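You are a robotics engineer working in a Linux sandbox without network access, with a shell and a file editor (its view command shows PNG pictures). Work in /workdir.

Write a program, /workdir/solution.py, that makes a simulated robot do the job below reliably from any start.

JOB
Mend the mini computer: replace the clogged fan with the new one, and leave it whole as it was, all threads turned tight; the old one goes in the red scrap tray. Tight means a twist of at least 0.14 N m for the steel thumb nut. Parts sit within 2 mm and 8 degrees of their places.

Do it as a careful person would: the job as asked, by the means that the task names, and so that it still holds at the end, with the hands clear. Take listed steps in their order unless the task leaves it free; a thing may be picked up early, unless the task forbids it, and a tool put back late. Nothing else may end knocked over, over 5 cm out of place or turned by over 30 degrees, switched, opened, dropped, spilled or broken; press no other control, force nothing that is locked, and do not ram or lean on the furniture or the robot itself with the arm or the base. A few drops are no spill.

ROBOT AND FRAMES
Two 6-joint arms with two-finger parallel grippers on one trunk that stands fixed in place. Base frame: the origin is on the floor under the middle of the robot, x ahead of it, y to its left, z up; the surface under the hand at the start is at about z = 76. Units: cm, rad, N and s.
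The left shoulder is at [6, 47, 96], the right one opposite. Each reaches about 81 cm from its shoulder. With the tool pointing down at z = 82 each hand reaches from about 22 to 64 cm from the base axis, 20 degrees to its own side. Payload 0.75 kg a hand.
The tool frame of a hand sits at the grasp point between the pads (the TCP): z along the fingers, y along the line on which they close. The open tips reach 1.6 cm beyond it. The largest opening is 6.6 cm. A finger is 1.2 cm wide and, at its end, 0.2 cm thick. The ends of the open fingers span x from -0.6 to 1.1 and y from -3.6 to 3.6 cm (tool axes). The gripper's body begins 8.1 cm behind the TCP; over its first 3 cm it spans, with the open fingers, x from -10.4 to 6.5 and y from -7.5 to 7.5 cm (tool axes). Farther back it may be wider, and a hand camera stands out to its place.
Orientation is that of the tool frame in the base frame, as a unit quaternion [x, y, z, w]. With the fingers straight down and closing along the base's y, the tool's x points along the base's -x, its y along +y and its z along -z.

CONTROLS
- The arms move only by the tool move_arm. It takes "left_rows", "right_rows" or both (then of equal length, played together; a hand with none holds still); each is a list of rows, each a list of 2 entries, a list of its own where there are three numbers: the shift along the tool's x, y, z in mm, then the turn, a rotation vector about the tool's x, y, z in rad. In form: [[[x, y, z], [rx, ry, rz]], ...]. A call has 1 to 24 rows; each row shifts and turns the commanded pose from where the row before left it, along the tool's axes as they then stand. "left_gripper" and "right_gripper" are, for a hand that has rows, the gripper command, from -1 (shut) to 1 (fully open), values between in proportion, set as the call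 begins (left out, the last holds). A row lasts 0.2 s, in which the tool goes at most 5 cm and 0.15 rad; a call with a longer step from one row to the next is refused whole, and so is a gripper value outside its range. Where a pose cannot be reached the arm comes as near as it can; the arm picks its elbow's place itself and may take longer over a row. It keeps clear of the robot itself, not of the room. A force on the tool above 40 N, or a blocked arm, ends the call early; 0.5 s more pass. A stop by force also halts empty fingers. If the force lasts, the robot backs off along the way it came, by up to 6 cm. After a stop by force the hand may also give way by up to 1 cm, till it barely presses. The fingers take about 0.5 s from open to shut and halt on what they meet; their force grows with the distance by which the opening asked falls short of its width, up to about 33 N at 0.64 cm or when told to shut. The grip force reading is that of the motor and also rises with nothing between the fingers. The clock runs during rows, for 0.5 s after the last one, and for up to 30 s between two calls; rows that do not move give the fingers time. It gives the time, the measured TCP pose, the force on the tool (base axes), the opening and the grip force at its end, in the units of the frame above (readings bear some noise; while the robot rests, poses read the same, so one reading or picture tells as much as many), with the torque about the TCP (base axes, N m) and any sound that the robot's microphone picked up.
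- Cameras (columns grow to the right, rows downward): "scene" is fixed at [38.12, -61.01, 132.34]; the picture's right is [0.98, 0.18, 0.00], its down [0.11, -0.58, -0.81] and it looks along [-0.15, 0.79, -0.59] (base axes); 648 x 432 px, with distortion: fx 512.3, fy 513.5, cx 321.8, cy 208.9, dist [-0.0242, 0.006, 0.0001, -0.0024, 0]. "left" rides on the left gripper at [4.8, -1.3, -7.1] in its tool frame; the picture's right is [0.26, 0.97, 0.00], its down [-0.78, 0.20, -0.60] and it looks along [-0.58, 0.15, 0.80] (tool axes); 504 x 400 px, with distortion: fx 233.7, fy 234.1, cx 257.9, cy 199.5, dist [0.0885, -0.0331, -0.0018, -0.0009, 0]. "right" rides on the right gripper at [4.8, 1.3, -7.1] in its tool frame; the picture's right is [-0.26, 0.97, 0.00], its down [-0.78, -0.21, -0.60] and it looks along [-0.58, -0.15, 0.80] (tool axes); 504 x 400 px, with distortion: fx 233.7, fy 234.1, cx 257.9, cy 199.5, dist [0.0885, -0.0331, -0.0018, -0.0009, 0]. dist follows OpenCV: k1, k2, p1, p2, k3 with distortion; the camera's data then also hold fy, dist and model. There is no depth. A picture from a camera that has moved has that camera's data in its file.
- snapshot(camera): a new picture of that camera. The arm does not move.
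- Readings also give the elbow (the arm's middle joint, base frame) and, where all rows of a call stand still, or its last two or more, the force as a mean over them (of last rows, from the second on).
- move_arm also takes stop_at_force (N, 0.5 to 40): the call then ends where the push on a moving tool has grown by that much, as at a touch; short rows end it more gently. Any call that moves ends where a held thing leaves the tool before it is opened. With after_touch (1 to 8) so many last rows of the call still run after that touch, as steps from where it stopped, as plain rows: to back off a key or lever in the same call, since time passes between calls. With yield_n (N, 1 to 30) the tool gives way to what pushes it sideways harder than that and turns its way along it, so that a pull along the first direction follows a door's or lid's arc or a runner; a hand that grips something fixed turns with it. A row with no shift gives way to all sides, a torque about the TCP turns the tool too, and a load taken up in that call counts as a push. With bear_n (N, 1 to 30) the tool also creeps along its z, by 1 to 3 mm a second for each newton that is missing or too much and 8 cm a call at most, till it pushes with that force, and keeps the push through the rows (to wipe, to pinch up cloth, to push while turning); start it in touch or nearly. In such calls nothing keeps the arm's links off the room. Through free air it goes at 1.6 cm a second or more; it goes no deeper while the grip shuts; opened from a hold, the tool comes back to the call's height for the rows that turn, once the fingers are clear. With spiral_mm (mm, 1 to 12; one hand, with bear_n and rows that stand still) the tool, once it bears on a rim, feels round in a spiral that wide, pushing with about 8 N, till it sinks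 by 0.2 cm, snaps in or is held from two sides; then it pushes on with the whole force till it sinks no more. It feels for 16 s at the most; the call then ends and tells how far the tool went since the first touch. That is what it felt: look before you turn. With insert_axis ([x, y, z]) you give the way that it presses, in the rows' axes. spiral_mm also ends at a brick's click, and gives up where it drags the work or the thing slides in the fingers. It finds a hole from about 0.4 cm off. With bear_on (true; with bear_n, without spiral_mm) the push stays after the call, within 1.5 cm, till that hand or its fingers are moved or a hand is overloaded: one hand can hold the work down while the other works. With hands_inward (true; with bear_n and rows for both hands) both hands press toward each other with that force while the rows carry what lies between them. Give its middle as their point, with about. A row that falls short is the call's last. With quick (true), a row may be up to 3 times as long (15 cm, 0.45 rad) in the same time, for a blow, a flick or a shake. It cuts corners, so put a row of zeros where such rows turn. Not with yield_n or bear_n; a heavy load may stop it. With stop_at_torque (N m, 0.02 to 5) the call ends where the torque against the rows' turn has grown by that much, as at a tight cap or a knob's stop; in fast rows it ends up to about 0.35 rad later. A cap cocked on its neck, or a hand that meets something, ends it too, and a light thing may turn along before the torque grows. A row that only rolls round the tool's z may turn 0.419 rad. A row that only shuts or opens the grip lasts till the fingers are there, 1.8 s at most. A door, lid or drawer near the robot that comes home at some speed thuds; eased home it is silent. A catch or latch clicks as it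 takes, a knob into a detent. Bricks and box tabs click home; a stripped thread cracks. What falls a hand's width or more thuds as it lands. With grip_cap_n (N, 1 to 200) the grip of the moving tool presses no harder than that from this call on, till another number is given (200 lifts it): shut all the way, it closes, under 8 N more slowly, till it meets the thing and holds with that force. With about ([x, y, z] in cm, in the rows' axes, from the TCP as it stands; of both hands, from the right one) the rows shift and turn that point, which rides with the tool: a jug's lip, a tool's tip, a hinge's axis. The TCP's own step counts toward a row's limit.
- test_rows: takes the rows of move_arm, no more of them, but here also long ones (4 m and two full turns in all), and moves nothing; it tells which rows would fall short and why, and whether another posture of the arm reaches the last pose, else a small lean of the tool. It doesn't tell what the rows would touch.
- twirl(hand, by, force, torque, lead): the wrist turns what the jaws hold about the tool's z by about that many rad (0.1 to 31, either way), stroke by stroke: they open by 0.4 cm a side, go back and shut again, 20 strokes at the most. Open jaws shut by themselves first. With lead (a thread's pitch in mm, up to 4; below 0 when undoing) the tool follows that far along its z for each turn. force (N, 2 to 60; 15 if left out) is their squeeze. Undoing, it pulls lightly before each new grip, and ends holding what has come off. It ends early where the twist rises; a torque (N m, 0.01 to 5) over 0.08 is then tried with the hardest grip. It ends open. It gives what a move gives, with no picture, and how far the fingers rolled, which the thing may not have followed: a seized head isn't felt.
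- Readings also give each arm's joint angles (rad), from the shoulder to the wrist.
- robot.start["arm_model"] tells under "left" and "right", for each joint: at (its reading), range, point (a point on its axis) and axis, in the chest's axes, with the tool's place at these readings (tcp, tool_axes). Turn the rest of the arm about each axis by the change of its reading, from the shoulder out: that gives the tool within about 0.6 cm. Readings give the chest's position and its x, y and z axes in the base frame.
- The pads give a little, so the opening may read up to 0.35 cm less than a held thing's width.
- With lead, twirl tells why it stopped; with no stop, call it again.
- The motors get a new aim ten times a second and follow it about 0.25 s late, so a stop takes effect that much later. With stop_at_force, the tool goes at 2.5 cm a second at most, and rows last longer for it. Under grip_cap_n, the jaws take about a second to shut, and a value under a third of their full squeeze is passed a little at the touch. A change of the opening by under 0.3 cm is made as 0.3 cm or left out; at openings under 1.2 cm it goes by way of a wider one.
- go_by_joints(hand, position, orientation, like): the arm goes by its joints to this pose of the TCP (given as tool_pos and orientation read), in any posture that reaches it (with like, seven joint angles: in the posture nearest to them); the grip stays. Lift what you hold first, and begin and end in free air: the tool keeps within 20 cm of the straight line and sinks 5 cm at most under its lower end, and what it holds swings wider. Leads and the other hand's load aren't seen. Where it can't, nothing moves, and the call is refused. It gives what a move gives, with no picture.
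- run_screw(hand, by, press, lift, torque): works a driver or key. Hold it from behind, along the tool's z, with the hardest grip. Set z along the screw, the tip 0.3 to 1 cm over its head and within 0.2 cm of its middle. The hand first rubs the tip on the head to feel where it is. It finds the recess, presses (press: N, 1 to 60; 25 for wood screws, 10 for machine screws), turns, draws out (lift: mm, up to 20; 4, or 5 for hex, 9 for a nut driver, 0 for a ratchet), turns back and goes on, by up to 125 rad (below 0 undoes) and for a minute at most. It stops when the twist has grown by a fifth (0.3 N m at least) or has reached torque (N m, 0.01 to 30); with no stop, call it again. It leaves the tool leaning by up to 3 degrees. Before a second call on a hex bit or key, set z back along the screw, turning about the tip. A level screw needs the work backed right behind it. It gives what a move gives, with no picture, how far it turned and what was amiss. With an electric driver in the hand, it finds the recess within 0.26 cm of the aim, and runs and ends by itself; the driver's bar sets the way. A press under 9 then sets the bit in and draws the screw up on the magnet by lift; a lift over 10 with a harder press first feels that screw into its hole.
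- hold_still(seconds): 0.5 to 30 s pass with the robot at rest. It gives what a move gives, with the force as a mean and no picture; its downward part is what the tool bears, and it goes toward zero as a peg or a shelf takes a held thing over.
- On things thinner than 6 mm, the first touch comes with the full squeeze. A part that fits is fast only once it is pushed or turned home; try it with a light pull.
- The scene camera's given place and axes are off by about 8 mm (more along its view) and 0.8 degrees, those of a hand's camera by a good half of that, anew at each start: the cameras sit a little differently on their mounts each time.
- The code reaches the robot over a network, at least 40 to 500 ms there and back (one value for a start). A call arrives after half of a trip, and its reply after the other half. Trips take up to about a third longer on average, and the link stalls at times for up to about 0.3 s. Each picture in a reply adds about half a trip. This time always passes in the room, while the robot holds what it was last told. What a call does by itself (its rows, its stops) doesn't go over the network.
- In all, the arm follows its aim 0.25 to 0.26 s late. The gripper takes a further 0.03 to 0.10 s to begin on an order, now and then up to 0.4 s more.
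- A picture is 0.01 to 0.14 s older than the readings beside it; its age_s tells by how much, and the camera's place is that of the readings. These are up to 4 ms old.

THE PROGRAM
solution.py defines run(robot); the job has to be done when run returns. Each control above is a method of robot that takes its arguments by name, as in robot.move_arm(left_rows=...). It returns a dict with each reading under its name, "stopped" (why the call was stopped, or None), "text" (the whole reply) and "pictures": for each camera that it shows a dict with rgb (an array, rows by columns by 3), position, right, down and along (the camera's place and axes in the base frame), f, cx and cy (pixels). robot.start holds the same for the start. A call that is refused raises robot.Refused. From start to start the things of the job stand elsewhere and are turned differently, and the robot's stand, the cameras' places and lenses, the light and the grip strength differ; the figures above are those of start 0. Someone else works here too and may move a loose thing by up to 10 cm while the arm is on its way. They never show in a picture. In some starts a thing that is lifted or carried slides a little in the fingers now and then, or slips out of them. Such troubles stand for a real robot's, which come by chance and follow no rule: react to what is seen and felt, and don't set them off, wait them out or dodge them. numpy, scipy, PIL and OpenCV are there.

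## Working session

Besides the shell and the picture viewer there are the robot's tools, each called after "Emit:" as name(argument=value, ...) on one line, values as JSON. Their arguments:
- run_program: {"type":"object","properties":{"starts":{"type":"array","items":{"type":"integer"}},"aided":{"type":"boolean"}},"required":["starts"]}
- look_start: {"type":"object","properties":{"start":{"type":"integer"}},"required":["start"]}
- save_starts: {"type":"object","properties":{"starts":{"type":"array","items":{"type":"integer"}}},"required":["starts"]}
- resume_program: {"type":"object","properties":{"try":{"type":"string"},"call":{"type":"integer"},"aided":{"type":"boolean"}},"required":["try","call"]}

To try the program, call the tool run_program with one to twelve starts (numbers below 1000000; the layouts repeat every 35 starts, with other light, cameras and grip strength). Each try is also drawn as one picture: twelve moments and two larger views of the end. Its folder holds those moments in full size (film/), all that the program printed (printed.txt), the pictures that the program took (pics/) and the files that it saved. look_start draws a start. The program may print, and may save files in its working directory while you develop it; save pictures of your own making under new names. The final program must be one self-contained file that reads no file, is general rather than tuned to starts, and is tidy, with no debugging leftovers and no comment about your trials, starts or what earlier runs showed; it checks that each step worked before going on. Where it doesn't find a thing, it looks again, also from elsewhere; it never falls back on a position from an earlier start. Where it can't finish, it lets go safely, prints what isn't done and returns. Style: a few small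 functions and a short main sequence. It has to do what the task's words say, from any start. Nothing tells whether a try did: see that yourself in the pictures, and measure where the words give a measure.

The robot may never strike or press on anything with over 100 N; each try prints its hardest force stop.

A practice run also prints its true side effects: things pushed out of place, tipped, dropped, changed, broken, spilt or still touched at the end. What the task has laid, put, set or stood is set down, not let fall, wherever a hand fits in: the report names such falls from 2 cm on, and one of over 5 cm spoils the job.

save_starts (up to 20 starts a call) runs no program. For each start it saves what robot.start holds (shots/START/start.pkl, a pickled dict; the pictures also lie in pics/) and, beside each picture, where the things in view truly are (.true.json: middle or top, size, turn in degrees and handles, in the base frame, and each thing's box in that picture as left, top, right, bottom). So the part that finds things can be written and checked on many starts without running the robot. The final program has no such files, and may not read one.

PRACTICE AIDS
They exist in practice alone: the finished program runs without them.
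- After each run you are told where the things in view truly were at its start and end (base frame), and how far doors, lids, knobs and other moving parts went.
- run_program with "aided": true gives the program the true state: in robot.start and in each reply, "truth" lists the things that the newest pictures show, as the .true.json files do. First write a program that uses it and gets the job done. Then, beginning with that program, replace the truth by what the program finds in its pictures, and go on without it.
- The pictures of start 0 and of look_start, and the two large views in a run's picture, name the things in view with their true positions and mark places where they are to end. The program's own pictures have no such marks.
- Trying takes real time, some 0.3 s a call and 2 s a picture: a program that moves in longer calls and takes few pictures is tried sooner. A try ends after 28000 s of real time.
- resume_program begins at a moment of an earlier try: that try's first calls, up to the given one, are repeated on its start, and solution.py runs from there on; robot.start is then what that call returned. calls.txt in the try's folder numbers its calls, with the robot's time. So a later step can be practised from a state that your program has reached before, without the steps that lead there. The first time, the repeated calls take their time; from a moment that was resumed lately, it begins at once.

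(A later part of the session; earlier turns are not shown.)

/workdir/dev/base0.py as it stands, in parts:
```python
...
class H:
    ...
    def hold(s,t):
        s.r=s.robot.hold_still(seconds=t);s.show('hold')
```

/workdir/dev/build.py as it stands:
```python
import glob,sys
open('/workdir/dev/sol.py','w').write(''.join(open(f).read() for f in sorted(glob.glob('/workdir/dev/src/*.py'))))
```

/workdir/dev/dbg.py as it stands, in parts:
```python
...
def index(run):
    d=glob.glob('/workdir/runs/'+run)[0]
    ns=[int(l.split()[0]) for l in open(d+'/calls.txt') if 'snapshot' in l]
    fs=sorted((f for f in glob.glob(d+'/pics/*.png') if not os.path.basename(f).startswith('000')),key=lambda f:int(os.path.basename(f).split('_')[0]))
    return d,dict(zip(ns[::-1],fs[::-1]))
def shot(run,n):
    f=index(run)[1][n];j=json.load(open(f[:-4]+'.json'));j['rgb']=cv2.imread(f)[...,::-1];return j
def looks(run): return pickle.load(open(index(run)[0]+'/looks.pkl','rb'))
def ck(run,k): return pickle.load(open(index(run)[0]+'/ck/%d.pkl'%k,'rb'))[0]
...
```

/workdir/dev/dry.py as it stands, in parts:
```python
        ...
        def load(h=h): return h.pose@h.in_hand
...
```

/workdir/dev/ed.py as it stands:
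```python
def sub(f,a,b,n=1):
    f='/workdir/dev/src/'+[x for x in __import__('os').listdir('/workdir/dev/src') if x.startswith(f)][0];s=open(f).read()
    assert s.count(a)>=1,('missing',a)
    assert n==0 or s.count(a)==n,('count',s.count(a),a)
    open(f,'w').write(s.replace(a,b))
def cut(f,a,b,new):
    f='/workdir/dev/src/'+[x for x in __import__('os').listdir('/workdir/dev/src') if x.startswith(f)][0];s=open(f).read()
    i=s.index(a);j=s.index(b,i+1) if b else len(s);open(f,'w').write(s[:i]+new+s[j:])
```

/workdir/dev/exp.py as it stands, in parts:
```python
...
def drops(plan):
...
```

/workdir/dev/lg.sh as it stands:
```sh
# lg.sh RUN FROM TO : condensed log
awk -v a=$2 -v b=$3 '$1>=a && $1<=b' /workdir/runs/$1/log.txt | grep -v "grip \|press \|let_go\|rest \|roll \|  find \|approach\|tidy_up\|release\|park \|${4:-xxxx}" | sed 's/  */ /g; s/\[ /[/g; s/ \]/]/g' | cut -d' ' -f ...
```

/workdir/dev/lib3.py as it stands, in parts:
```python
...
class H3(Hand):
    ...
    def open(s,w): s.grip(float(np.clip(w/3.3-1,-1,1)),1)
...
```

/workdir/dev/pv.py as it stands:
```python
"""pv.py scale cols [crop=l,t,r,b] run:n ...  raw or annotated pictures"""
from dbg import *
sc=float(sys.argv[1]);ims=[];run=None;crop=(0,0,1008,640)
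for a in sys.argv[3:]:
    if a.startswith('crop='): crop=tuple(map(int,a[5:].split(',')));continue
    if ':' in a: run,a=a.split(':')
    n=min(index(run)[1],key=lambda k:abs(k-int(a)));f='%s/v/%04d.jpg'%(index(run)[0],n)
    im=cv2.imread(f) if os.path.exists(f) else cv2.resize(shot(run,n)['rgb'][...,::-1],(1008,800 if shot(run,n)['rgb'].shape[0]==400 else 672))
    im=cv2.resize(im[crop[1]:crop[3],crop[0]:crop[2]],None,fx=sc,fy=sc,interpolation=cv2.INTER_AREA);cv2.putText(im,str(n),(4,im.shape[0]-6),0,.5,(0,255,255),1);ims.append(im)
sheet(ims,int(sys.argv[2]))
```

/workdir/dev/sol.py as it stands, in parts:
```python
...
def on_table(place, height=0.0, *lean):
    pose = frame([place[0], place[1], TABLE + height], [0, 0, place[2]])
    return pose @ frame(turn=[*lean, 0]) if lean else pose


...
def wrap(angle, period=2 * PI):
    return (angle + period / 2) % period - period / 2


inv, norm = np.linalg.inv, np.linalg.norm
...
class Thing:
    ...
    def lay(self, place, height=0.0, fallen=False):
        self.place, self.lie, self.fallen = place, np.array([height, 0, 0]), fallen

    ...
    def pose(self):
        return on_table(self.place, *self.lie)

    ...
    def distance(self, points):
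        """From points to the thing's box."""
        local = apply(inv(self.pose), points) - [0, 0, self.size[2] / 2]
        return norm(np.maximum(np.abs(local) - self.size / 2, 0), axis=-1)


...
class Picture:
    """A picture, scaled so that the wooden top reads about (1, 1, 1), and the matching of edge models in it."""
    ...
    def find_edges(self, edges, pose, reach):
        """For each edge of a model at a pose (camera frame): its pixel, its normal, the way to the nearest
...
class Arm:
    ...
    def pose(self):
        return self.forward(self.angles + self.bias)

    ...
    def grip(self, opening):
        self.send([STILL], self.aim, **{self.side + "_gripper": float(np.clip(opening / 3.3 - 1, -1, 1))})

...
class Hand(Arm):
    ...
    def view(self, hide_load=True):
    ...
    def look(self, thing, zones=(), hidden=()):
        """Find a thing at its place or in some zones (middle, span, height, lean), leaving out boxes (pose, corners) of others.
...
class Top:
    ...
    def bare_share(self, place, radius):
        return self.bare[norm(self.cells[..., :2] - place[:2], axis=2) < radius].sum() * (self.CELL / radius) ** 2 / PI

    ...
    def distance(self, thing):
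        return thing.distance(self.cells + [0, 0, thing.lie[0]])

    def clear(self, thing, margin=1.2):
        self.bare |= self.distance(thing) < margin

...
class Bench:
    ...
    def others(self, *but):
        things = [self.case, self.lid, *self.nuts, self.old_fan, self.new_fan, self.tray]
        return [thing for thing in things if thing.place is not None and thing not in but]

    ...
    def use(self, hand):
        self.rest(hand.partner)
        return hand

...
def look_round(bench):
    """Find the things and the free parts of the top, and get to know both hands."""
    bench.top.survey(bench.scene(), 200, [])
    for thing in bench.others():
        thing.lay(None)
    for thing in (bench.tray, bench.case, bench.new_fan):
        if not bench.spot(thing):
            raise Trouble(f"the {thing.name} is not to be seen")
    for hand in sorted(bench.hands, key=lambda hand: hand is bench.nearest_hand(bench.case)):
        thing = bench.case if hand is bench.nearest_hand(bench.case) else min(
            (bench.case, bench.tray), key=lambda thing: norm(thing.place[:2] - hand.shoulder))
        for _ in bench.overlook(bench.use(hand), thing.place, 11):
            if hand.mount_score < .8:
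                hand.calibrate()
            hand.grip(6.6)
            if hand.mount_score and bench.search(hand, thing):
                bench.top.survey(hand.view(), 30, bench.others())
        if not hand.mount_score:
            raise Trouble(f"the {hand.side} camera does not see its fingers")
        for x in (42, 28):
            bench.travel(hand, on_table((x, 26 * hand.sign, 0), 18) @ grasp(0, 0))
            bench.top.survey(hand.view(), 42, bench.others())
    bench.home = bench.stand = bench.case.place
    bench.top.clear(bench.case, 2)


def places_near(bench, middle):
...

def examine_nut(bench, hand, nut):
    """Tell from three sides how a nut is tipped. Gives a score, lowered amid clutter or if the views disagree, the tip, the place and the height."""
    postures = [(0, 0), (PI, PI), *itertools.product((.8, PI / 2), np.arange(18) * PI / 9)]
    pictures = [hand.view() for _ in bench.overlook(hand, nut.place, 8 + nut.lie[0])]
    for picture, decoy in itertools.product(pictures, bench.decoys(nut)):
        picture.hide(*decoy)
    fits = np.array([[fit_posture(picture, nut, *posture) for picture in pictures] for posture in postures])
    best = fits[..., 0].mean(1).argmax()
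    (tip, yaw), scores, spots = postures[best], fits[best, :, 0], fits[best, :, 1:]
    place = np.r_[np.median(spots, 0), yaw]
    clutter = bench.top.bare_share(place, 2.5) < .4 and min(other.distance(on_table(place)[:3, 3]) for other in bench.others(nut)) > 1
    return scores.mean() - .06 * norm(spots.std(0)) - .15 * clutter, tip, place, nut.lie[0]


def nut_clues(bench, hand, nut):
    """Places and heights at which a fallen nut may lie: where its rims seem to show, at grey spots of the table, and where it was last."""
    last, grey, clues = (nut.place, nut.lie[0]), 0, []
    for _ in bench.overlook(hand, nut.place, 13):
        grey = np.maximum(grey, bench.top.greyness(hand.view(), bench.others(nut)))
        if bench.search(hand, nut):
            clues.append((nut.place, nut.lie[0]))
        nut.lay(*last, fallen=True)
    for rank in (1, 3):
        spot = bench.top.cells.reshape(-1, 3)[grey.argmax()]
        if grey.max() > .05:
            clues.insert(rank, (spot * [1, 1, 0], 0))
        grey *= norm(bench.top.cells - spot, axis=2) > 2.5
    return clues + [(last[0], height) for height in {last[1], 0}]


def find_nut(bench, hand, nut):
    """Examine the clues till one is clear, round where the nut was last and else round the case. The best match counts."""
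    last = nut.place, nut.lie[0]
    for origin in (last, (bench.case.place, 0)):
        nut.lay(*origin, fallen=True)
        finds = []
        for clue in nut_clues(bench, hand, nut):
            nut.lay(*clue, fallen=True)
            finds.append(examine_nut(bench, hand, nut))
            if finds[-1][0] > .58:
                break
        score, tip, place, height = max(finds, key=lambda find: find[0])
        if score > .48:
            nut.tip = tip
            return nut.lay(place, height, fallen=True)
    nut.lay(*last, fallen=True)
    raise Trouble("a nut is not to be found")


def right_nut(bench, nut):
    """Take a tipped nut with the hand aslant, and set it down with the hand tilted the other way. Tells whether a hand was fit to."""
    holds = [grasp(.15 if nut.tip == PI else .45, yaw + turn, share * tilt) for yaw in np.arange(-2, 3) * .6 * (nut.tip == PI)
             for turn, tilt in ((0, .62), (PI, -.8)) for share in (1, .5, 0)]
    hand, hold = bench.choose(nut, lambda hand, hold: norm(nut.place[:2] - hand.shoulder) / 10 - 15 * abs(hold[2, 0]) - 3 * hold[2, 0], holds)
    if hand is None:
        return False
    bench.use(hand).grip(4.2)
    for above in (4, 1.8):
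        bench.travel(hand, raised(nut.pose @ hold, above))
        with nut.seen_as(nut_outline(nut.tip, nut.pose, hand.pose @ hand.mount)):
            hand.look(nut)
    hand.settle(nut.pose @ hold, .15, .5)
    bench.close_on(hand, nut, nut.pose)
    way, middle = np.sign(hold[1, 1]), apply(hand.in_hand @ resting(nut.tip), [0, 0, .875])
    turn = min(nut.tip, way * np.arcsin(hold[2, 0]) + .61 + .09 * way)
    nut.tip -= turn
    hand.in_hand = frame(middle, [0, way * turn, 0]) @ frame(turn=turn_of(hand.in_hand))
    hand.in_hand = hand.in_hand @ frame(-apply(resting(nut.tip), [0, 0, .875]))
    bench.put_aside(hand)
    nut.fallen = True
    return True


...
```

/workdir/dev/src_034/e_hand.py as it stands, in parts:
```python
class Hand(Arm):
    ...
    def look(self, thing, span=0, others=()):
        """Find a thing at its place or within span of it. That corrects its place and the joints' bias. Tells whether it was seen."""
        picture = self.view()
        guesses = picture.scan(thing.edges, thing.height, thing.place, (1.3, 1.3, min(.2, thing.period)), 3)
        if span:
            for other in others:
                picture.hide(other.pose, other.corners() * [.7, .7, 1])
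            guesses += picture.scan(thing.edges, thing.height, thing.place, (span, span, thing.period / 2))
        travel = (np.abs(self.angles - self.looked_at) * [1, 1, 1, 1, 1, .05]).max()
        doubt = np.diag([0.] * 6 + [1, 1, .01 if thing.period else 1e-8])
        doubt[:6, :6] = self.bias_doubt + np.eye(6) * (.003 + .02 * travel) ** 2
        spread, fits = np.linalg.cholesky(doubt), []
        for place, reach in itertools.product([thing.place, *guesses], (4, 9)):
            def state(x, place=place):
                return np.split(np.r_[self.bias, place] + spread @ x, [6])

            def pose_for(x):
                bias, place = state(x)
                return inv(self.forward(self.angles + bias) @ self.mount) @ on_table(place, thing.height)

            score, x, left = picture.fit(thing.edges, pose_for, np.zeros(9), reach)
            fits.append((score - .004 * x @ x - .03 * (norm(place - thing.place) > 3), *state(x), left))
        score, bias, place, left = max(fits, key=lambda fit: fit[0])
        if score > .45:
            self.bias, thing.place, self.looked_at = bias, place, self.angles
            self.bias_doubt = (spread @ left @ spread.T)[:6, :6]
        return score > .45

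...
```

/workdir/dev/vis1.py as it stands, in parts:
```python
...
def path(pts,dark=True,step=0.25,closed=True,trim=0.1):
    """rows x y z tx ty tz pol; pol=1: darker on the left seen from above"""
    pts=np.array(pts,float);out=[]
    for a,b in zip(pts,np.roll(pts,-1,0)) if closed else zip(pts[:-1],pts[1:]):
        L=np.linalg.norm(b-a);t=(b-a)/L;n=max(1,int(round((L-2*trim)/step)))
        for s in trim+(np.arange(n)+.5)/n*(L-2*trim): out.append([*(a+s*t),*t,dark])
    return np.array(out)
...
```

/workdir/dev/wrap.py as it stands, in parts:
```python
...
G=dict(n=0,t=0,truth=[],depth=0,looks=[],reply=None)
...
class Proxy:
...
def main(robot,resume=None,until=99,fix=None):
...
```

```bash
cd /workdir/dev; sh lg.sh 047_start6 365 432 "zzz" 170; grep -A25 "right_nut" ../runs/064_start91/log.txt | grep " grip \|set_down" | head -20 | cut -c1-100
```

```text
365 examine True tip 3.14 [38.76 16.24 0.] [0. 0. 0.] [0.59 0.42 0.53 0.78]
365 right_nut nut
369 look left nut True s 0.79 n 118 [39.39 16.4 0.] [-0.06 -0.01 -0.02] tool [-1.44 -0.2 5.88]
371 look left nut True s 0.68 n 118 [39.38 16.35 -0.] [-0.07 -0.02 -0.02] tool [-1.15 -0. 3.36]
377 set_down left [39. 16. 0.52]
383 recover nut
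384 find_nut left nut
399 examine True tip 1.57 [39.12 16.26 3.49] [0. 0. 0.] err [0.02 0.66 0.3] 0.0 tilt 90 [0.36 0.36 0.53 0.45]
399 right_nut nut
403 look left nut False s 0.16 n 78 [39.12 16.26 3.49] [0. 0. 0.] err [0.02 0.66 0.3] 0.0 tilt 90 tool [1.22 -0.15 5.66]
405 look left nut False s 0.16 n 79 [39.12 16.26 3.49] [0. 0. 0.] err [0.02 0.66 0.3] 0.0 tilt 90 tool [1.18 -0. 3.76]
411 set_down left [40. 16. 4.19]
416 recover nut
417 find_nut left nut
432 examine True tip 0.00 [40.26 16.6 0.] [0. 0. 0.] err [0.26 0.8 0.] -0.0 tilt 0 [0.75 0.43 0.41 0.52]
 251  450.6       grip left 4.2 4.17
 257  459.1       grip left 0 1.93
 260  464.4         set_down  left [46.   18.    1.05]
 264  470.7             grip left 2.9 2.9
 266  473.8     grip left 6.6 6.61
 285  516.6   grip left 3.6 3.6
 320  586.8       grip left 4.2 4.2
 326  595.5       grip left 0 1.93
 329  603.0         set_down  left [46.   18.    4.19]
 333  609.1             grip left 2.9 2.9
 335  612.2     grip left 6.6 6.61
 353  655.6       grip left 4.2 4.2
 361  667.2       grip left 0 1.93
 364  672.6         set_down  left [43.   23.    3.14]
 368  678.5             grip left 2.9 2.9
 370  681.7     grip left 6.6 6.61
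 388  725.8       grip left 4.2 4.2
 396  737.2       grip left 0 1.89
 402  747.4         set_down  left [36.   26.    3.67]
 406  753.7             grip left 2.9 2.9
```

```bash
cd /workdir/dev; python - <<'EOF'
import pickle
L=pickle.load(open('/workdir/runs/064_start91/looks.pkl','rb'));last=None
for n,text,_,cam,T,truth in L:
    t=[x for x in truth if x['name']=='red scrap tray' and 'centre' in x]
    if t and (last is None or abs(t[0]['centre'][0]-last[0])+abs(t[0]['centre'][1]-last[1])>.25):
        last=t[0]['centre'];print(n,last,t[0]['yaw'],t[0]['tilt'])
EOF
grep -n -B7 "passed its limit" ../runs/064_start91/log.txt | grep -v PRINT | sed 's/  */ /g' | cut -c1-170 | head -50
```

```text
163 [47.0, 6.7, 77.1] 34.0 0
1081 [49.1, 7.5, 78.0] 26.0 10
1377-2751 5541.4 look left nut True s 0.80 n 56 [30.26 23.95 -2.62] [ 0.01 -0.01 0.02] err [-0.64 0.05 0.01] 0.0 tilt 180 tool [-3.01 0.37 14.66]
1378-2758 5561.3 examine 0.77 tip 3.14 [30.1 23.78 3.14] -0.1 err [-0.8 -0.12 -0.1 ] -0.0 tilt 180 [0.69 0.42 0.53 0.78]
1379-2758 5561.3 right_nut nut
1380-2758 5561.3 rest right
1381-2759 5563.7 grip left 4.2 4.2
1382-2761 5566.5 look left nut False s 0.19 n 118 [30.1 23.78 3.14] [-0.1 0. 0. ] err [-0.8 -0.12 -0.1 ] -0.0 tilt 180 tool [0.62 0.34 5.8 ]
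1383-2763 5569.0 look left nut False s 0.19 n 118 [30.1 23.78 3.14] [-0.1 0. 0. ] err [-0.8 -0.12 -0.1 ] -0.0 tilt 180 tool [0.75 0.55 3.37]
1384:2767 5575.2 !! move_arm [] stopped in row 1 (left hand): the force on the tool passed its limit at 40 N (the readings are from after the stop); the commanded pose is
--
2025-3998 8154.3 look left nut True s 0.80 n 56 [36.58 26.88 -2.62] [ 0.01 -0.01 0.01] err [-0.02 1.68 0.01] 0.0 tilt 180 tool [-2.77 0.05 14.59]
2026-4005 8174.0 examine 0.69 tip 3.14 [36.64 26.61 3.14] -0.07 err [ 0.04 1.41 -0.07] -0.0 tilt 180 [0.65 0.45 0.52 0.7 ]
2027-4005 8174.0 right_nut nut
2028-4005 8174.0 rest right
2029-4006 8176.3 grip left 4.2 4.2
2030-4008 8179.1 look left nut False s 0.17 n 118 [36.64 26.61 3.14] [-0.07 0. 0. ] err [ 0.04 1.41 -0.07] -0.0 tilt 180 tool [-0.45 0.24 5.72]
2031-4011 8182.7 look left nut False s 0.18 n 118 [36.64 26.61 3.14] [-0.07 0. 0. ] err [ 0.04 1.41 -0.07] -0.0 tilt 180 tool [0.44 0.35 3.4 ]
2032:4015 8189.2 !! move_arm [] stopped in row 1 (left hand): the force on the tool passed its limit at 50 N (the readings are from after the stop); the commanded pose is
--
2044-4030 8217.8 look left nut True s 0.78 n 57 [36.14 27.62 3.14] [ 0.03 -0.02 0.02] err [0.04 1.62 0.03] 0.0 tilt 180 tool [-3.24 -0.4 14.78]
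2045-4037 8237.5 examine 0.71 tip 3.14 [36.11 27.31 3.14] -0.1 err [ 0.01 1.31 -0.1 ] -0.0 tilt 180 [0.68 0.44 0.52 0.73]
2046-4037 8237.5 right_nut nut
2047-4037 8237.5 rest right
2048-4038 8239.9 grip left 4.2 4.2
2049-4040 8242.3 look left nut False s 0.20 n 118 [36.11 27.31 3.14] [-0.1 0. 0. ] err [ 0.01 1.31 -0.1 ] -0.0 tilt 180 tool [0.66 0.26 5.75]
2050-4042 8244.7 look left nut False s 0.17 n 118 [36.11 27.31 3.14] [-0.1 0. 0. ] err [ 0.01 1.31 -0.1 ] -0.0 tilt 180 tool [0.88 0.51 3.43]
2051:4046 8251.0 !! move_arm [] stopped in row 1 (left hand): the force on the tool passed its limit at 57 N (the readings are from after the stop); the commanded pose is
```

```bash
cd /workdir/dev; python pv.py .8 4 crop=300,150,700,480 064_start91:253 255 322 324 355 357 390 392; grep "look left nut" ../runs/064_start91/log.txt | sed -n 8,11p | cut -c1-150; cat t35.py | head -30
```

```text
 204  342.0       look left nut True s 0.75 n 56 [42.03 24.1  -0.  ]  err [-0.47  0.1   0.  ] -0.0 tilt 0 tool [-0.3   0.01  7.26]
 206  345.1     look left nut True s 0.86 n 56 [42.03 24.04  0.  ]  err [-0.47  0.04 -0.  ] -0.0 tilt 0 tool [-0.11  0.05  3.84]
 208  347.2   look left nut True s 0.80 n 56 [41.94 24.16  0.  ]  err [-0.56  0.16 -0.  ] -0.0 tilt 0 tool [-0.23 -0.01  1.8 ]
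 221  368.7       look left nut False s 0.06 n 56 [42. 24.  0.] [0. 0. 0.] err [-4.4  1.4  0.4] 0.0 tilt 90 tool [-2.06  1.54 14.58]
from dbg import *
HUB=np.vstack([ring(.4,1,ANY,0,7)])[:,:3]
res={}
for d in sorted(glob.glob('/workdir/runs/05*')+glob.glob('/workdir/runs/048*')):
    run=os.path.basename(d)
    try: L=looks(run)
    except Exception: continue
    for n,text,sh,cam,T,truth in L:
        if 'fan' in text and 'held' not in text and float(text.split()[-1])>.42:
            try: p=Picture(shot(run,n))
            except Exception: continue
            name=text[:7];pose=cam@T
            t=[x for x in truth if x['name']=={'old fan':'clogged fan','new fan':'new fan'}[name] and 'centre' in x]
            ok=bool(t) and norm(np.array(t[0]['centre'][:2])-pose[:2,3])<2
            v=p.read(p.image,p.project(apply(T,BLADES))[None])[0].mean(1);c=p.read(p.image,p.project(apply(T,HUB))[None])[0].mean(1)
            res.setdefault((name,ok),[]).append((np.median(c)/np.median(v),np.median(c)/np.percentile(v,70),np.mean(v<np.median(c)/3),np.mean(v<np.median(c)/2.5)))
for k,v in res.items():
    v=np.array(v);print(k,len(v));print(np.percentile(v,[0,2,10,50,90,98,100],axis=0).T)
```

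View /workdir/dev/o.png

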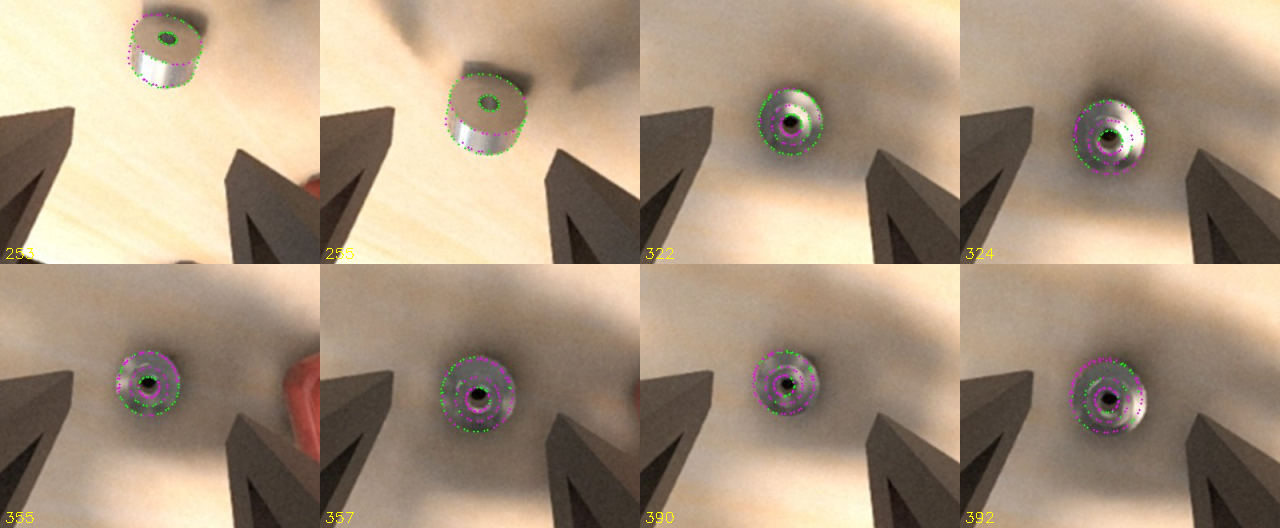

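```bash
cd /workdir/dev; cat > t36.py <<'EOF'
from dbg import *
import copy
run='064_start91'
C=pickle.load(open(index(run)[0]+'/calls.pkl','rb'));L={l[0]:l for l in looks(run)}
out=[]
for n,name,h,a in C:
    if name!='look' or a[0].name!='nut' or not a[0].tip or len(a)>1: continue
    if len(out)>50: break
    row=[n,round(a[0].tip,1)]
    for fallen in (True,False):
        h2,a2=copy.deepcopy((h,a));nut=a2[0];nut.fallen=fallen
        def snap(h2=h2):
            p=Picture(shot(run,n));p.camera=h2.pose@h2.mount;return p
        h2.snapshot=snap
        ok=h2.look(nut);T=inv(h2.pose@h2.mount)@nut.pose;p=h2.view()
        px,nn,way,w,seen=p.find_edges(nut.edges,T,1.5)
        row+=[ok,round(float(w@np.exp(-.5*(way/.7)**2)/seen.sum()),2),(inv(h2.pose)@nut.pose)[:3,3].round(2)]
    out.append(row);print(*row)
EOF
timeout 500 python t36.py
```

```text
253 1.6 True 0.63 [ 2.23 -0.16  5.9 ] True 0.62 [ 2.23 -0.16  5.96]
255 1.6 True 0.67 [1.26 0.16 3.66] True 0.68 [1.26 0.16 3.66]
322 3.1 True 0.58 [-0.66 -0.07  5.4 ] True 0.58 [-0.66 -0.07  5.4 ]
324 3.1 False 0.38 [-0.44 -0.07  3.8 ] True 0.53 [-0.36 -0.13  3.78]
355 3.1 False 0.36 [-0.8  -0.13  5.8 ] True 0.49 [-0.61 -0.16  5.51]
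357 3.1 False 0.26 [-0.18  0.08  3.84] False 0.26 [-0.18  0.08  3.84]
390 3.1 False 0.22 [-0.85 -0.3   5.92] True 0.5 [-0.71 -0.16  5.6 ]
392 3.1 False 0.23 [-0.3  -0.22  3.85] True 0.51 [-0.19 -0.11  3.5 ]
428 3.1 False 0.36 [-0.9  -0.05  5.93] True 0.52 [-0.79  0.05  5.64]
430 3.1 False 0.25 [-0.04  0.02  3.71] True 0.45 [0.   0.03 3.39]
465 3.1 True 0.72 [-0.65 -0.03  5.56] True 0.71 [-0.64 -0.03  5.56]
467 3.1 True 0.71 [-0.08 -0.04  3.63] True 0.71 [-0.09 -0.05  3.65]
500 3.1 True 0.56 [-0.99  0.1   5.62] True 0.56 [-0.97  0.09  5.62]
502 3.1 False 0.25 [-0.37 -0.04  3.64] True 0.49 [-0.24 -0.01  3.62]
542 3.1 True 0.74 [-1.19 -0.38  5.27] True 0.74 [-1.19 -0.38  5.28]
544 3.1 True 0.61 [-0.4  -0.1   3.64] True 0.6 [-0.38 -0.1   3.63]
580 3.1 True 0.58 [-1.25 -0.21  5.43] True 0.58 [-1.23 -0.19  5.38]
582 3.1 False 0.24 [-0.27  0.14  3.46] True 0.47 [-0.39  0.08  3.55]
618 3.1 True 0.59 [-0.9  -0.4   5.27] True 0.59 [-0.92 -0.41  5.28]
620 3.1 True 0.73 [-0.33 -0.07  3.52] True 0.72 [-0.32 -0.06  3.52]
657 3.1 True 0.61 [-0.96 -0.22  5.43] True 0.6 [-0.96 -0.2   5.43]
659 3.1 False 0.21 [-0.42  0.18  3.55] True 0.53 [-0.36  0.08  3.4 ]
696 3.1 True 0.62 [-1.06 -0.08  5.17] True 0.61 [-1.01 -0.06  5.1 ]
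698 3.1 False 0.15 [-0.34  0.16  3.71] True 0.52 [-0.43  0.07  3.71]
734 3.1 False 0.19 [-1.07 -0.    5.81] True 0.53 [-0.94 -0.44  5.46]
736 3.1 True 0.6 [-0.3  -0.42  3.14] True 0.6 [-0.3  -0.42  3.14]
771 3.1 False 0.17 [-1.36  0.14  5.53] True 0.47 [-1.05 -0.36  5.11]
773 3.1 False 0.14 [-0.24  0.02  3.49] True 0.51 [-0.05 -0.51  3.05]
810 3.1 True 0.63 [-0.8  -0.45  5.56] True 0.63 [-0.82 -0.46  5.56]
812 3.1 True 0.71 [-0.35 -0.15  3.61] True 0.71 [-0.34 -0.15  3.61]
850 3.1 True 0.56 [-0.87 -0.59  5.35] True 0.56 [-0.87 -0.59  5.32]
852 3.1 True 0.72 [-0.22 -0.11  3.27] True 0.71 [-0.2  -0.11  3.28]
894 3.1 False 0.08 [-1.13  0.03  5.73] True 0.46 [-2.23  0.27  5.27]
896 3.1 False 0.13 [-0.36 -0.04  3.58] True 0.44 [-1.52  0.17  3.19]
997 1.6 False 0.11 [-1.12 -0.11  5.84] False 0.11 [-1.12 -0.11  5.84]
999 1.6 False 0.08 [-0.48  0.18  3.93] False 0.08 [-0.48  0.18  3.93]
1065 0.8 False 0.2 [-1.12 -0.01  5.91] False 0.2 [-1.12 -0.01  5.91]
1067 0.8 False 0.25 [-0.56  0.31  4.07] False 0.25 [-0.56  0.31  4.07]
1173 3.1 False 0.37 [-0.77 -0.01  5.67] True 0.49 [-0.53 -0.01  5.27]
1175 3.1 False 0.34 [-0.21  0.04  3.57] True 0.44 [-0.04 -0.01  3.16]
1208 3.1 False 0.21 [-0.94 -0.09  5.78] True 0.46 [-0.87  0.08  5.56]
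1210 3.1 False 0.22 [-0.32 -0.02  3.83] False 0.22 [-0.32 -0.02  3.83]
1243 3.1 False 0.36 [-0.68 -0.11  5.85] True 0.49 [-0.59 -0.06  5.6 ]
1245 3.1 False 0.28 [-0.05 -0.01  3.56] True 0.43 [0.1  0.08 3.22]
1278 3.1 False 0.44 [-1.01 -0.25  5.87] True 0.51 [-0.95 -0.21  5.78]
1280 3.1 False 0.29 [-0.1  -0.06  3.68] False 0.29 [-0.1  -0.06  3.68]
1313 3.1 False 0.42 [-0.86 -0.12  5.81] True 0.5 [-0.74 -0.07  5.69]
1315 3.1 False 0.23 [-0.23 -0.15  3.66] True 0.42 [-0.07 -0.05  3.42]
1352 3.1 False 0.15 [-0.99 -0.07  5.86] True 0.54 [-0.81  0.1   5.68]
1354 3.1 False 0.21 [-0.08  0.02  3.66] True 0.46 [-0.02  0.18  3.56]
1387 3.1 True 0.56 [-0.96 -0.27  5.45] True 0.55 [-0.97 -0.27  5.45]
```

```bash
cd /workdir/dev; cat > /tmp/e.py <<'EOF'
import sys; sys.path.insert(0,'/workdir/dev')
from ed import *
cut('h','def examine_nut(','    postures =','''def unlikely(bench, nut, place):
    """Whether a place for a nut is amid clutter or inside something."""
    solids = bench.others(nut, bench.tray) * (nut.lie[0] < (3 if bench.lid.place is None else 1))
    return bench.top.bare_share(place, 2.5) < .4 or any(solid.distance(on_table(place, .6)[:3, 3]) < .5 for solid in solids)


def examine_nut(bench, hand, nut):
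    """Tell from three sides how a nut is tipped. Gives a score, the tip, the place and the height."""
''')
cut('h','    clutter = bench.top','def nut_clues','''    return scores.mean() - .06 * norm(spots.std(0)) - .15 * unlikely(bench, nut, place), tip, place, nut.lie[0]


''')
sub('h','''    last, grey, clues = (nut.place, nut.lie[0]), 0, []
''','''    last, bias, grey, clues = (nut.place, nut.lie[0]), hand.bias, 0, []
''')
sub('h','''        nut.lay(*last, fallen=True)
    for rank in (1, 3):''','''        nut.lay(*last, fallen=True)
        hand.bias = bias
    for rank in (1, 3):''')
sub('h','if score > .48:','if score > .45:')
sub('h','/ 10 - 15 * abs(hold[2, 0]) - 3 * hold[2, 0], holds)','/ 10 - 15 * nut.tip * abs(hold[2, 0]) - 3 * hold[2, 0], holds)')
sub('h','''    bench.use(hand).grip(4.2)
''','''    bench.use(hand).grip(4.2)
    nut.fallen = False
''')
sub('h','''    bench.top.clear(bench.case, 2)
''','''    bench.top.clear(bench.case, 2)
    bench.top.clear(bench.tray, .1)
''')
EOF
python /tmp/e.py; python build.py
cat >> exp.py <<'EOF'
def limited(n):
    """End the try after so many calls."""
    g=W.Proxy.__getattr__
    def h(s,name):
        if G['n']>n: raise SystemExit
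        return g(s,name)
    W.Proxy.__getattr__=h
EOF
cat > ../solution.py <<'EOF'
import sys
sys.path.insert(0,'/workdir/dev')
import wrap,exp,sol
def run(robot):
    exp.limited(900)
    sol.take_off_nut=exp.drops([(0,2,0,(42,24)),(0,4,.5,(42,24)),(0,5,.7,(44,28)),(0,3,.8,(40,18)),(0,5,.3,(46,30)),(0,5,.6,(38,24))])
    wrap.main(robot,resume=('062_start91',2))
EOF
```

```text
(no output)
```

Emit:
resume_program(try="062_start91", call=160, aided=true)

```text
start 91: the program ran to its end; ended at 966 s after 318 calls; force stops 0; side effects: none; picture: runs/065_start91/film.png
truly, at the start (base frame, cm): mini computer case middle [34.1, 0.9, 78.1], turned -78.0 degrees; vented lid middle [34.1, 0.9, 78.9], turned -78.0 degrees; new fan middle [34.3, -10.3, 76.5], turned 111.0 degrees; steel thumb nut middle [33.2, 5.6, 80.0], turned -78.0 degrees; steel thumb nut middle [35.1, -3.8, 80.0], turned -78.0 degrees; red scrap tray top [47.0, 6.7, 76.4], turned 34.0 degrees; empty white reel middle [48.5, -14.5, 77.2], turned -70.0 degrees; red scrap tray middle [47.0, 6.7, 77.1], turned 34.0 degrees; mug middle [58.0, -22.0, 80.7], turned -120.0 degrees; kitchen scale tare button middle [57.4, -7.5, 77.9], slid to -0.0 (shut 0.0, open 0.2); soldering iron middle [61.1, 29.4, 79.9], turned -90.0 degrees; lid middle [72.0, -23.0, 97.0], turned -70.0 degrees; soldering iron rest middle [61.0, 31.0, 78.3], turned -90.0 degrees
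truly, at the end (base frame, cm): mini computer case middle [34.0, 0.7, 78.1], turned -75.0 degrees; vented lid middle [34.0, 0.7, 78.9], turned -75.0 degrees; new fan middle [34.3, -10.3, 76.5], turned 111.0 degrees; steel thumb nut middle [32.8, 5.4, 80.0], turned -75.0 degrees; steel thumb nut middle [42.5, 24.0, 76.6], turned -176.0 degrees; red scrap tray top [47.0, 6.7, 76.4], turned 34.0 degrees; empty white reel middle [48.5, -14.5, 77.2], turned -70.0 degrees; green practice board middle [54.5, 41.5, 77.4], turned -90.0 degrees; steel board holder middle [54.5, 41.5, 76.7], turned -90.0 degrees; red scrap tray middle [47.0, 6.7, 77.1], turned 34.0 degrees; mug middle [58.0, -22.0, 80.7], turned -120.0 degrees; soldering iron middle [61.1, 29.4, 79.9], turned -90.0 degrees; soldering iron rest middle [61.0, 31.0, 78.3], turned -90.0 degrees; kitchen scale tare button middle [57.4, -7.5, 77.9], slid to -0.0 (shut 0.0, open 0.2)
truly, parts that move: kitchen scale tare button slides from 0 (shut) to 2 (open) mm: -0 at the start, -0 to -0 on the way, -0 at the end; top desk drawer slides from 0 (shut) to 360 (open) mm: 0 at the start, 0 to 0 on the way, 0 at the end; second bay contact spring slides from 0 (shut) to 2 (open) mm: -0 at the start, -0 to -0 on the way, -0 at the end
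~~~~~~~~~~~~~~~~~~^~~~~~~~~~~~~~~~~~~~~~~~~~~~~~~~~~~~~~~~~~~~~~~~~~~~~~
TypeError: can't multiply sequence by non-int of type 'numpy.bool'

431 tidy up: can't multiply sequence by non-int of type 'numpy.bool'
CRASH Traceback (most recent call last):
  File "/workdir/dev/wrap.py", line 59, in g
    try: r=f(*a,**k)
           ~^^^^^^^^
  File "/workdir/dev/sol.py", line 1441, in examine_nut
    return scores.mean() - .06 * norm(spots.std(0)) - .15 * unlikely(bench, nut, place), tip, place, nut.lie[0]
                                                            ~~~~~~~~^^^^^^^^^^^^^^^^^^^
  File "/workdir/dev/sol.py", line 1427, in unlikely
    solids = bench.others(nut, bench.tray) * (nut.lie[0] < (3 if bench.lid.place is None else 1))
             ~~~~~~~~~~~~~~~~~~~~~~~~~~~~~~^~~~~~~~~~~~~~~~~~~~~~~~~~~~~~~~~~~~~~~~~~~~~~~~~~~~~~
TypeError: can't multiply sequence by non-int of type 'numpy.bool'

452 tidy up: can't multiply sequence by non-int of type 'numpy.bool'
CRASH Traceback (most recent call last):
  File "/workdir/dev/wrap.py", line 59, in g
    try: r=f(*a,**k)
           ~^^^^^^^^
  File "/workdir/dev/sol.py", line 1441, in examine_nut
    return scores.mean() - .06 * norm(spots.std(0)) - .15 * unlikely(bench, nut, place), tip, place, nut.lie[0]
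                                                            ~~~~~~~~^^^^^^^^^^^^^^^^^^^
  File "/workdir/dev/sol.py", line 1427, in unlikely
    solids = bench.others(nut, bench.tray) * (nut.lie[0] < (3 if bench.lid.place is None else 1))
             ~~~~~~~~~~~~~~~~~~~~~~~~~~~~~~^~~~~~~~~~~~~~~~~~~~~~~~~~~~~~~~~~~~~~~~~~~~~~~~~~~~~~
TypeError: can't multiply sequence by non-int of type 'numpy.bool'

473 tidy up: can't multiply sequence by non-int of type 'numpy.bool'
CRASH Traceback (most recent call last):
  File "/workdir/dev/wrap.py", line 59, in g
    try: r=f(*a,**k)
           ~^^^^^^^^
  File "/workdir/dev/sol.py", line 1441, in examine_nut
    return scores.mean() - .06 * norm(spots.std(0)) - .15 * unlikely(bench, nut, place), tip, place, nut.lie[0]
                                                            ~~~~~~~~^^^^^^^^^^^^^^^^^^^
  File "/workdir/dev/sol.py", line 1427, in unlikely
    solids = bench.others(nut, bench.tray) * (nut.lie[0] < (3 if bench.lid.place is None else 1))
             ~~~~~~~~~~~~~~~~~~~~~~~~~~~~~~^~~~~~~~~~~~~~~~~~~~~~~~~~~~~~~~~~~~~~~~~~~~~~~~~~~~~~
TypeError: can't multiply sequence by non-int of type 'numpy.bool'

calls 478 t 965.7 cpu 74 2:160 3:326 4:473 5:476
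```

```bash
cd /workdir/dev; cat > /tmp/e.py <<'EOF'
import sys; sys.path.insert(0,'/workdir/dev')
from ed import *
sub('h','solids = bench.others(nut, bench.tray) * (nut.lie[0] < (3 if bench.lid.place is None else 1))','solids = bench.others(nut, bench.tray) if nut.lie[0] < (3 if bench.lid.place is None else 1) else []')
EOF
python /tmp/e.py; python build.py; python - <<'EOF'
import sys;sys.path.insert(0,'/workdir/dev')
from dbg import *
import sol
b=ck('062_start91',2);n=b.nuts[0]
for p in [(42,24,0),(52.6,41,0),(32.4,-9.4,0),(34,1,0)]: print(p,sol.unlikely(b,n,np.array(p,float)),b.top.bare_share(np.array(p),2.5))
EOF
```

```text
(42, 24, 0) False 0.9708451528605618
(52.6, 41, 0) True 0.031830988618379075
(32.4, -9.4, 0) True 0.4297183463481175
(34, 1, 0) True 0.9708451528605618
```

Emit:
resume_program(try="062_start91", call=160, aided=true)

```text
start 91: the program ran to its end; ended at 1049 s after 393 calls; force stops 0; side effects: none; picture: runs/066_start91/film.png
truly, at the start (base frame, cm): mini computer case middle [34.1, 0.9, 78.1], turned -78.0 degrees; vented lid middle [34.1, 0.9, 78.9], turned -78.0 degrees; new fan middle [34.3, -10.3, 76.5], turned 111.0 degrees; steel thumb nut middle [33.2, 5.6, 80.0], turned -78.0 degrees; steel thumb nut middle [35.1, -3.8, 80.0], turned -78.0 degrees; red scrap tray top [47.0, 6.7, 76.4], turned 34.0 degrees; empty white reel middle [48.5, -14.5, 77.2], turned -70.0 degrees; red scrap tray middle [47.0, 6.7, 77.1], turned 34.0 degrees; mug middle [58.0, -22.0, 80.7], turned -120.0 degrees; kitchen scale tare button middle [57.4, -7.5, 77.9], slid to -0.0 (shut 0.0, open 0.2); soldering iron middle [61.1, 29.4, 79.9], turned -90.0 degrees; lid middle [72.0, -23.0, 97.0], turned -70.0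 degrees; soldering iron rest middle [61.0, 31.0, 78.3], turned -90.0 degrees
truly, at the end (base frame, cm): mini computer case middle [34.0, 0.7, 78.1], turned -75.0 degrees; vented lid middle [34.0, 0.7, 78.9], turned -75.0 degrees; new fan middle [34.3, -10.3, 76.5], turned 111.0 degrees; steel thumb nut middle [32.8, 5.4, 80.0], turned -75.0 degrees; steel thumb nut middle [39.0, 23.5, 76.6], turned 24.0 degrees; red scrap tray top [47.0, 6.7, 76.4], turned 34.0 degrees; soldering iron middle [61.1, 29.4, 79.9], turned -90.0 degrees; red scrap tray middle [47.0, 6.7, 77.1], turned 34.0 degrees; soldering iron rest middle [61.0, 31.0, 78.3], turned -90.0 degrees; green practice board middle [54.5, 41.5, 77.4], turned -90.0 degrees; steel board holder middle [54.5, 41.5, 76.7], turned -90.0 degrees; soldering iron lead middle [72.3, 16.6, 76.6]; empty white reel middle [48.5, -14.5, 77.2], turned -70.0 degrees; kitchen scale tare button middle [57.4, -7.5, 77.9], slid to -0.0 (shut 0.0, open 0.2); kitchen scale middle [66.0, -2.0, 76.9], turned -90.0 degrees; mug middle [58.0, -22.0, 80.7], turned -120.0 degrees
truly, parts that move: kitchen scale tare button slides from 0 (shut) to 2 (open) mm: -0 at the start, -0 to -0 on the way, -0 at the end; top desk drawer slides from 0 (shut) to 360 (open) mm: 0 at the start, 0 to 0 on the way, 0 at the end; second bay contact spring slides from 0 (shut) to 2 (open) mm: -0 at the start, -0 to -0 on the way, -0 at the end; soldering switch slides from 0 (shut) to 12 (open) mm: 0 at the start, 0 to 0 on the way, 0 at the end; spray head slides from 0 (shut) to 5 (open) mm: -0 at the start, -0 to -0 on the way, -0 at the end; first bay contact spring slides from 0 (shut) to 2 (open) mm: -0 at the start, -0 to -0 on the way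, -0 at the end
after {'name': 'steel thumb nut', 'centre': [42.5, 24.0, 76.6], 'size': [2.1, 2.1, 1.3], 'yaw': -175.0, 'tilt': 0, 'foot_top_z': [76.0, 77.3]}
after {'name': 'steel thumb nut', 'centre': [43.7, 23.7, 76.6], 'size': [2.1, 2.1, 1.3], 'yaw': -150.0, 'tilt': 0, 'foot_top_z': [76.0, 77.3]}
after {'name': 'steel thumb nut', 'centre': [47.0, 18.5, 76.6], 'size': [2.1, 2.1, 1.3], 'yaw': -72.0, 'tilt': 0, 'foot_top_z': [76.0, 77.3]}
after {'name': 'steel thumb nut', 'centre': [41.7, 17.8, 76.6], 'size': [2.1, 2.1, 1.3], 'yaw': -74.0, 'tilt': 0, 'foot_top_z': [76.0, 77.3]}
after {'name': 'steel thumb nut', 'centre': [47.0, 18.8, 76.6], 'size': [2.1, 2.1, 1.3], 'yaw': 25.0, 'tilt': 0, 'foot_top_z': [76.0, 77.3]}
after {'name': 'steel thumb nut', 'centre': [39.0, 23.5, 76.6], 'size': [2.1, 2.1, 1.3], 'yaw': 24.0, 'tilt': 0, 'foot_top_z': [76.0, 77.3]}
calls 553 t 1047.5 cpu 70 2:160
```

```bash
cd /workdir/dev; grep "DROPPED\|examine\|PRINT\|right_nut\|drag_free\|lift_free" ../runs/066_start91/log.txt | sed 's/  */ /g; s/.name.: .steel thumb nut., //; s/.size.: .2.1, 2.1, 1.3., //' | cut -c1-150 | head -50
```

```text
 174 285.2 DROPPED {'centre': [42.5, 24.0, 76.6], 'yaw': -175.0, 'tilt': 0, 'foot_top_z': [76.0, 77.3]}
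 198 335.9 examine 0.71 tip 0.00 [42.02 23.86 0. ] 0.02 err [-0.48 -0.14 0.02] -0.0 tilt 0 [0.71 0.39 0.41 0.47]
 213 356.5 DROPPED {'centre': [43.7, 23.7, 76.6], 'yaw': -150.0, 'tilt': 0, 'foot_top_z': [76.0, 77.3]}
 235 406.0 examine 0.72 tip 0.00 [43.12 23.63 0. ] -0.02 err [-0.58 -0.07 -0.02] -0.0 tilt 0 [0.73 0.41 0.4 0.48]
 249 425.8 DROPPED {'centre': [48.4, 28.4, 76.6], 'yaw': -9.0, 'tilt': 180, 'foot_top_z': [76.0, 77.3]}
 271 476.7 examine 0.73 tip 3.14 [47.81 28.32 3.14] -0.11 err [-0.59 -0.08 -0.11] 0.0 tilt 180 [0.61 0.45 0.5 0.74]
 271 476.7 right_nut nut
 304 545.5 examine 0.57 tip 1.57 [45.76 18.12 4.89] 0.0 err [-0.74 -0.38 0.4 ] -0.0 tilt 90 [0.34 0.37 0.58 0.42]
 311 565.4 examine 0.16 tip 1.57 [32.21 32.44 3.49] 0.0 err [-14.29 13.94 0.4 ] 0.0 tilt 90 [0.14 0.19 0.23 0.21]
 318 585.0 examine 0.53 tip 1.57 [45.8 18.23 4.89] 0.0 err [-0.7 -0.27 0.4 ] -0.0 tilt 90 [0.34 0.38 0.55 0.42]
 318 585.0 right_nut nut
 352 654.0 examine 0.75 tip 0.00 [46.25 18.24 0. ] -0.04 err [-0.75 -0.26 -0.04] 0.0 tilt 0 [0.76 0.4 0.42 0.53]
 367 676.0 DROPPED {'centre': [41.7, 17.8, 76.6], 'yaw': -74.0, 'tilt': 0, 'foot_top_z': [76.0, 77.3]}
 389 724.6 examine 0.72 tip 0.00 [41.09 17.75 0. ] -0.04 err [-0.61 -0.05 -0.04] 0.0 tilt 0 [0.73 0.41 0.4 0.51]
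 408 748.8 DROPPED {'centre': [50.7, 29.4, 76.6], 'yaw': -128.0, 'tilt': 180, 'foot_top_z': [76.0, 77.3]}
 429 795.6 examine 0.74 tip 3.14 [50.01 29.29 3.14] -0.09 err [-0.69 -0.11 -0.09] 0.0 tilt 180 [0.67 0.42 0.51 0.75]
 429 795.6 right_nut nut
 464 866.5 examine 0.55 tip 1.57 [46.01 18.37 4.89] 0.0 err [-0.79 -0.43 0.4 ] -0.0 tilt 90 [0.34 0.38 0.57 0.41]
 471 886.2 examine 0.18 tip 1.57 [32.11 32.53 0. ] 0.0 err [-14.69 13.73 0.4 ] 0.0 tilt 90 [0.15 0.17 0.24 0.21]
 478 905.9 examine 0.50 tip 1.57 [45.9 18.34 4.89] 0.0 err [-0.9 -0.46 0.4 ] -0.0 tilt 90 [0.31 0.38 0.53 0.41]
 478 905.9 right_nut nut
 512 974.8 examine 0.75 tip 0.00 [46.16 18.57 0. ] -0.05 err [-0.84 -0.23 -0.05] 0.0 tilt 0 [0.76 0.4 0.4 0.51]
 530 998.5 DROPPED {'centre': [39.0, 23.5, 76.6], 'yaw': 24.0, 'tilt': 0, 'foot_top_z': [76.0, 77.3]}
 552 1047.5 examine 0.75 tip 0.00 [38.29 23.3 0. ] -0.05 err [-0.71 -0.2 -0.05] -0.0 tilt 0 [0.75 0.4 0.41 0.47]
```

```bash
cd /workdir/dev; cp -r src src_066; cp sol_wrap.py ../solution.py; cat ../solution.py
```

```text
import sys
sys.path.insert(0,'/workdir/dev')
import wrap
def run(robot):
    wrap.main(robot)
```

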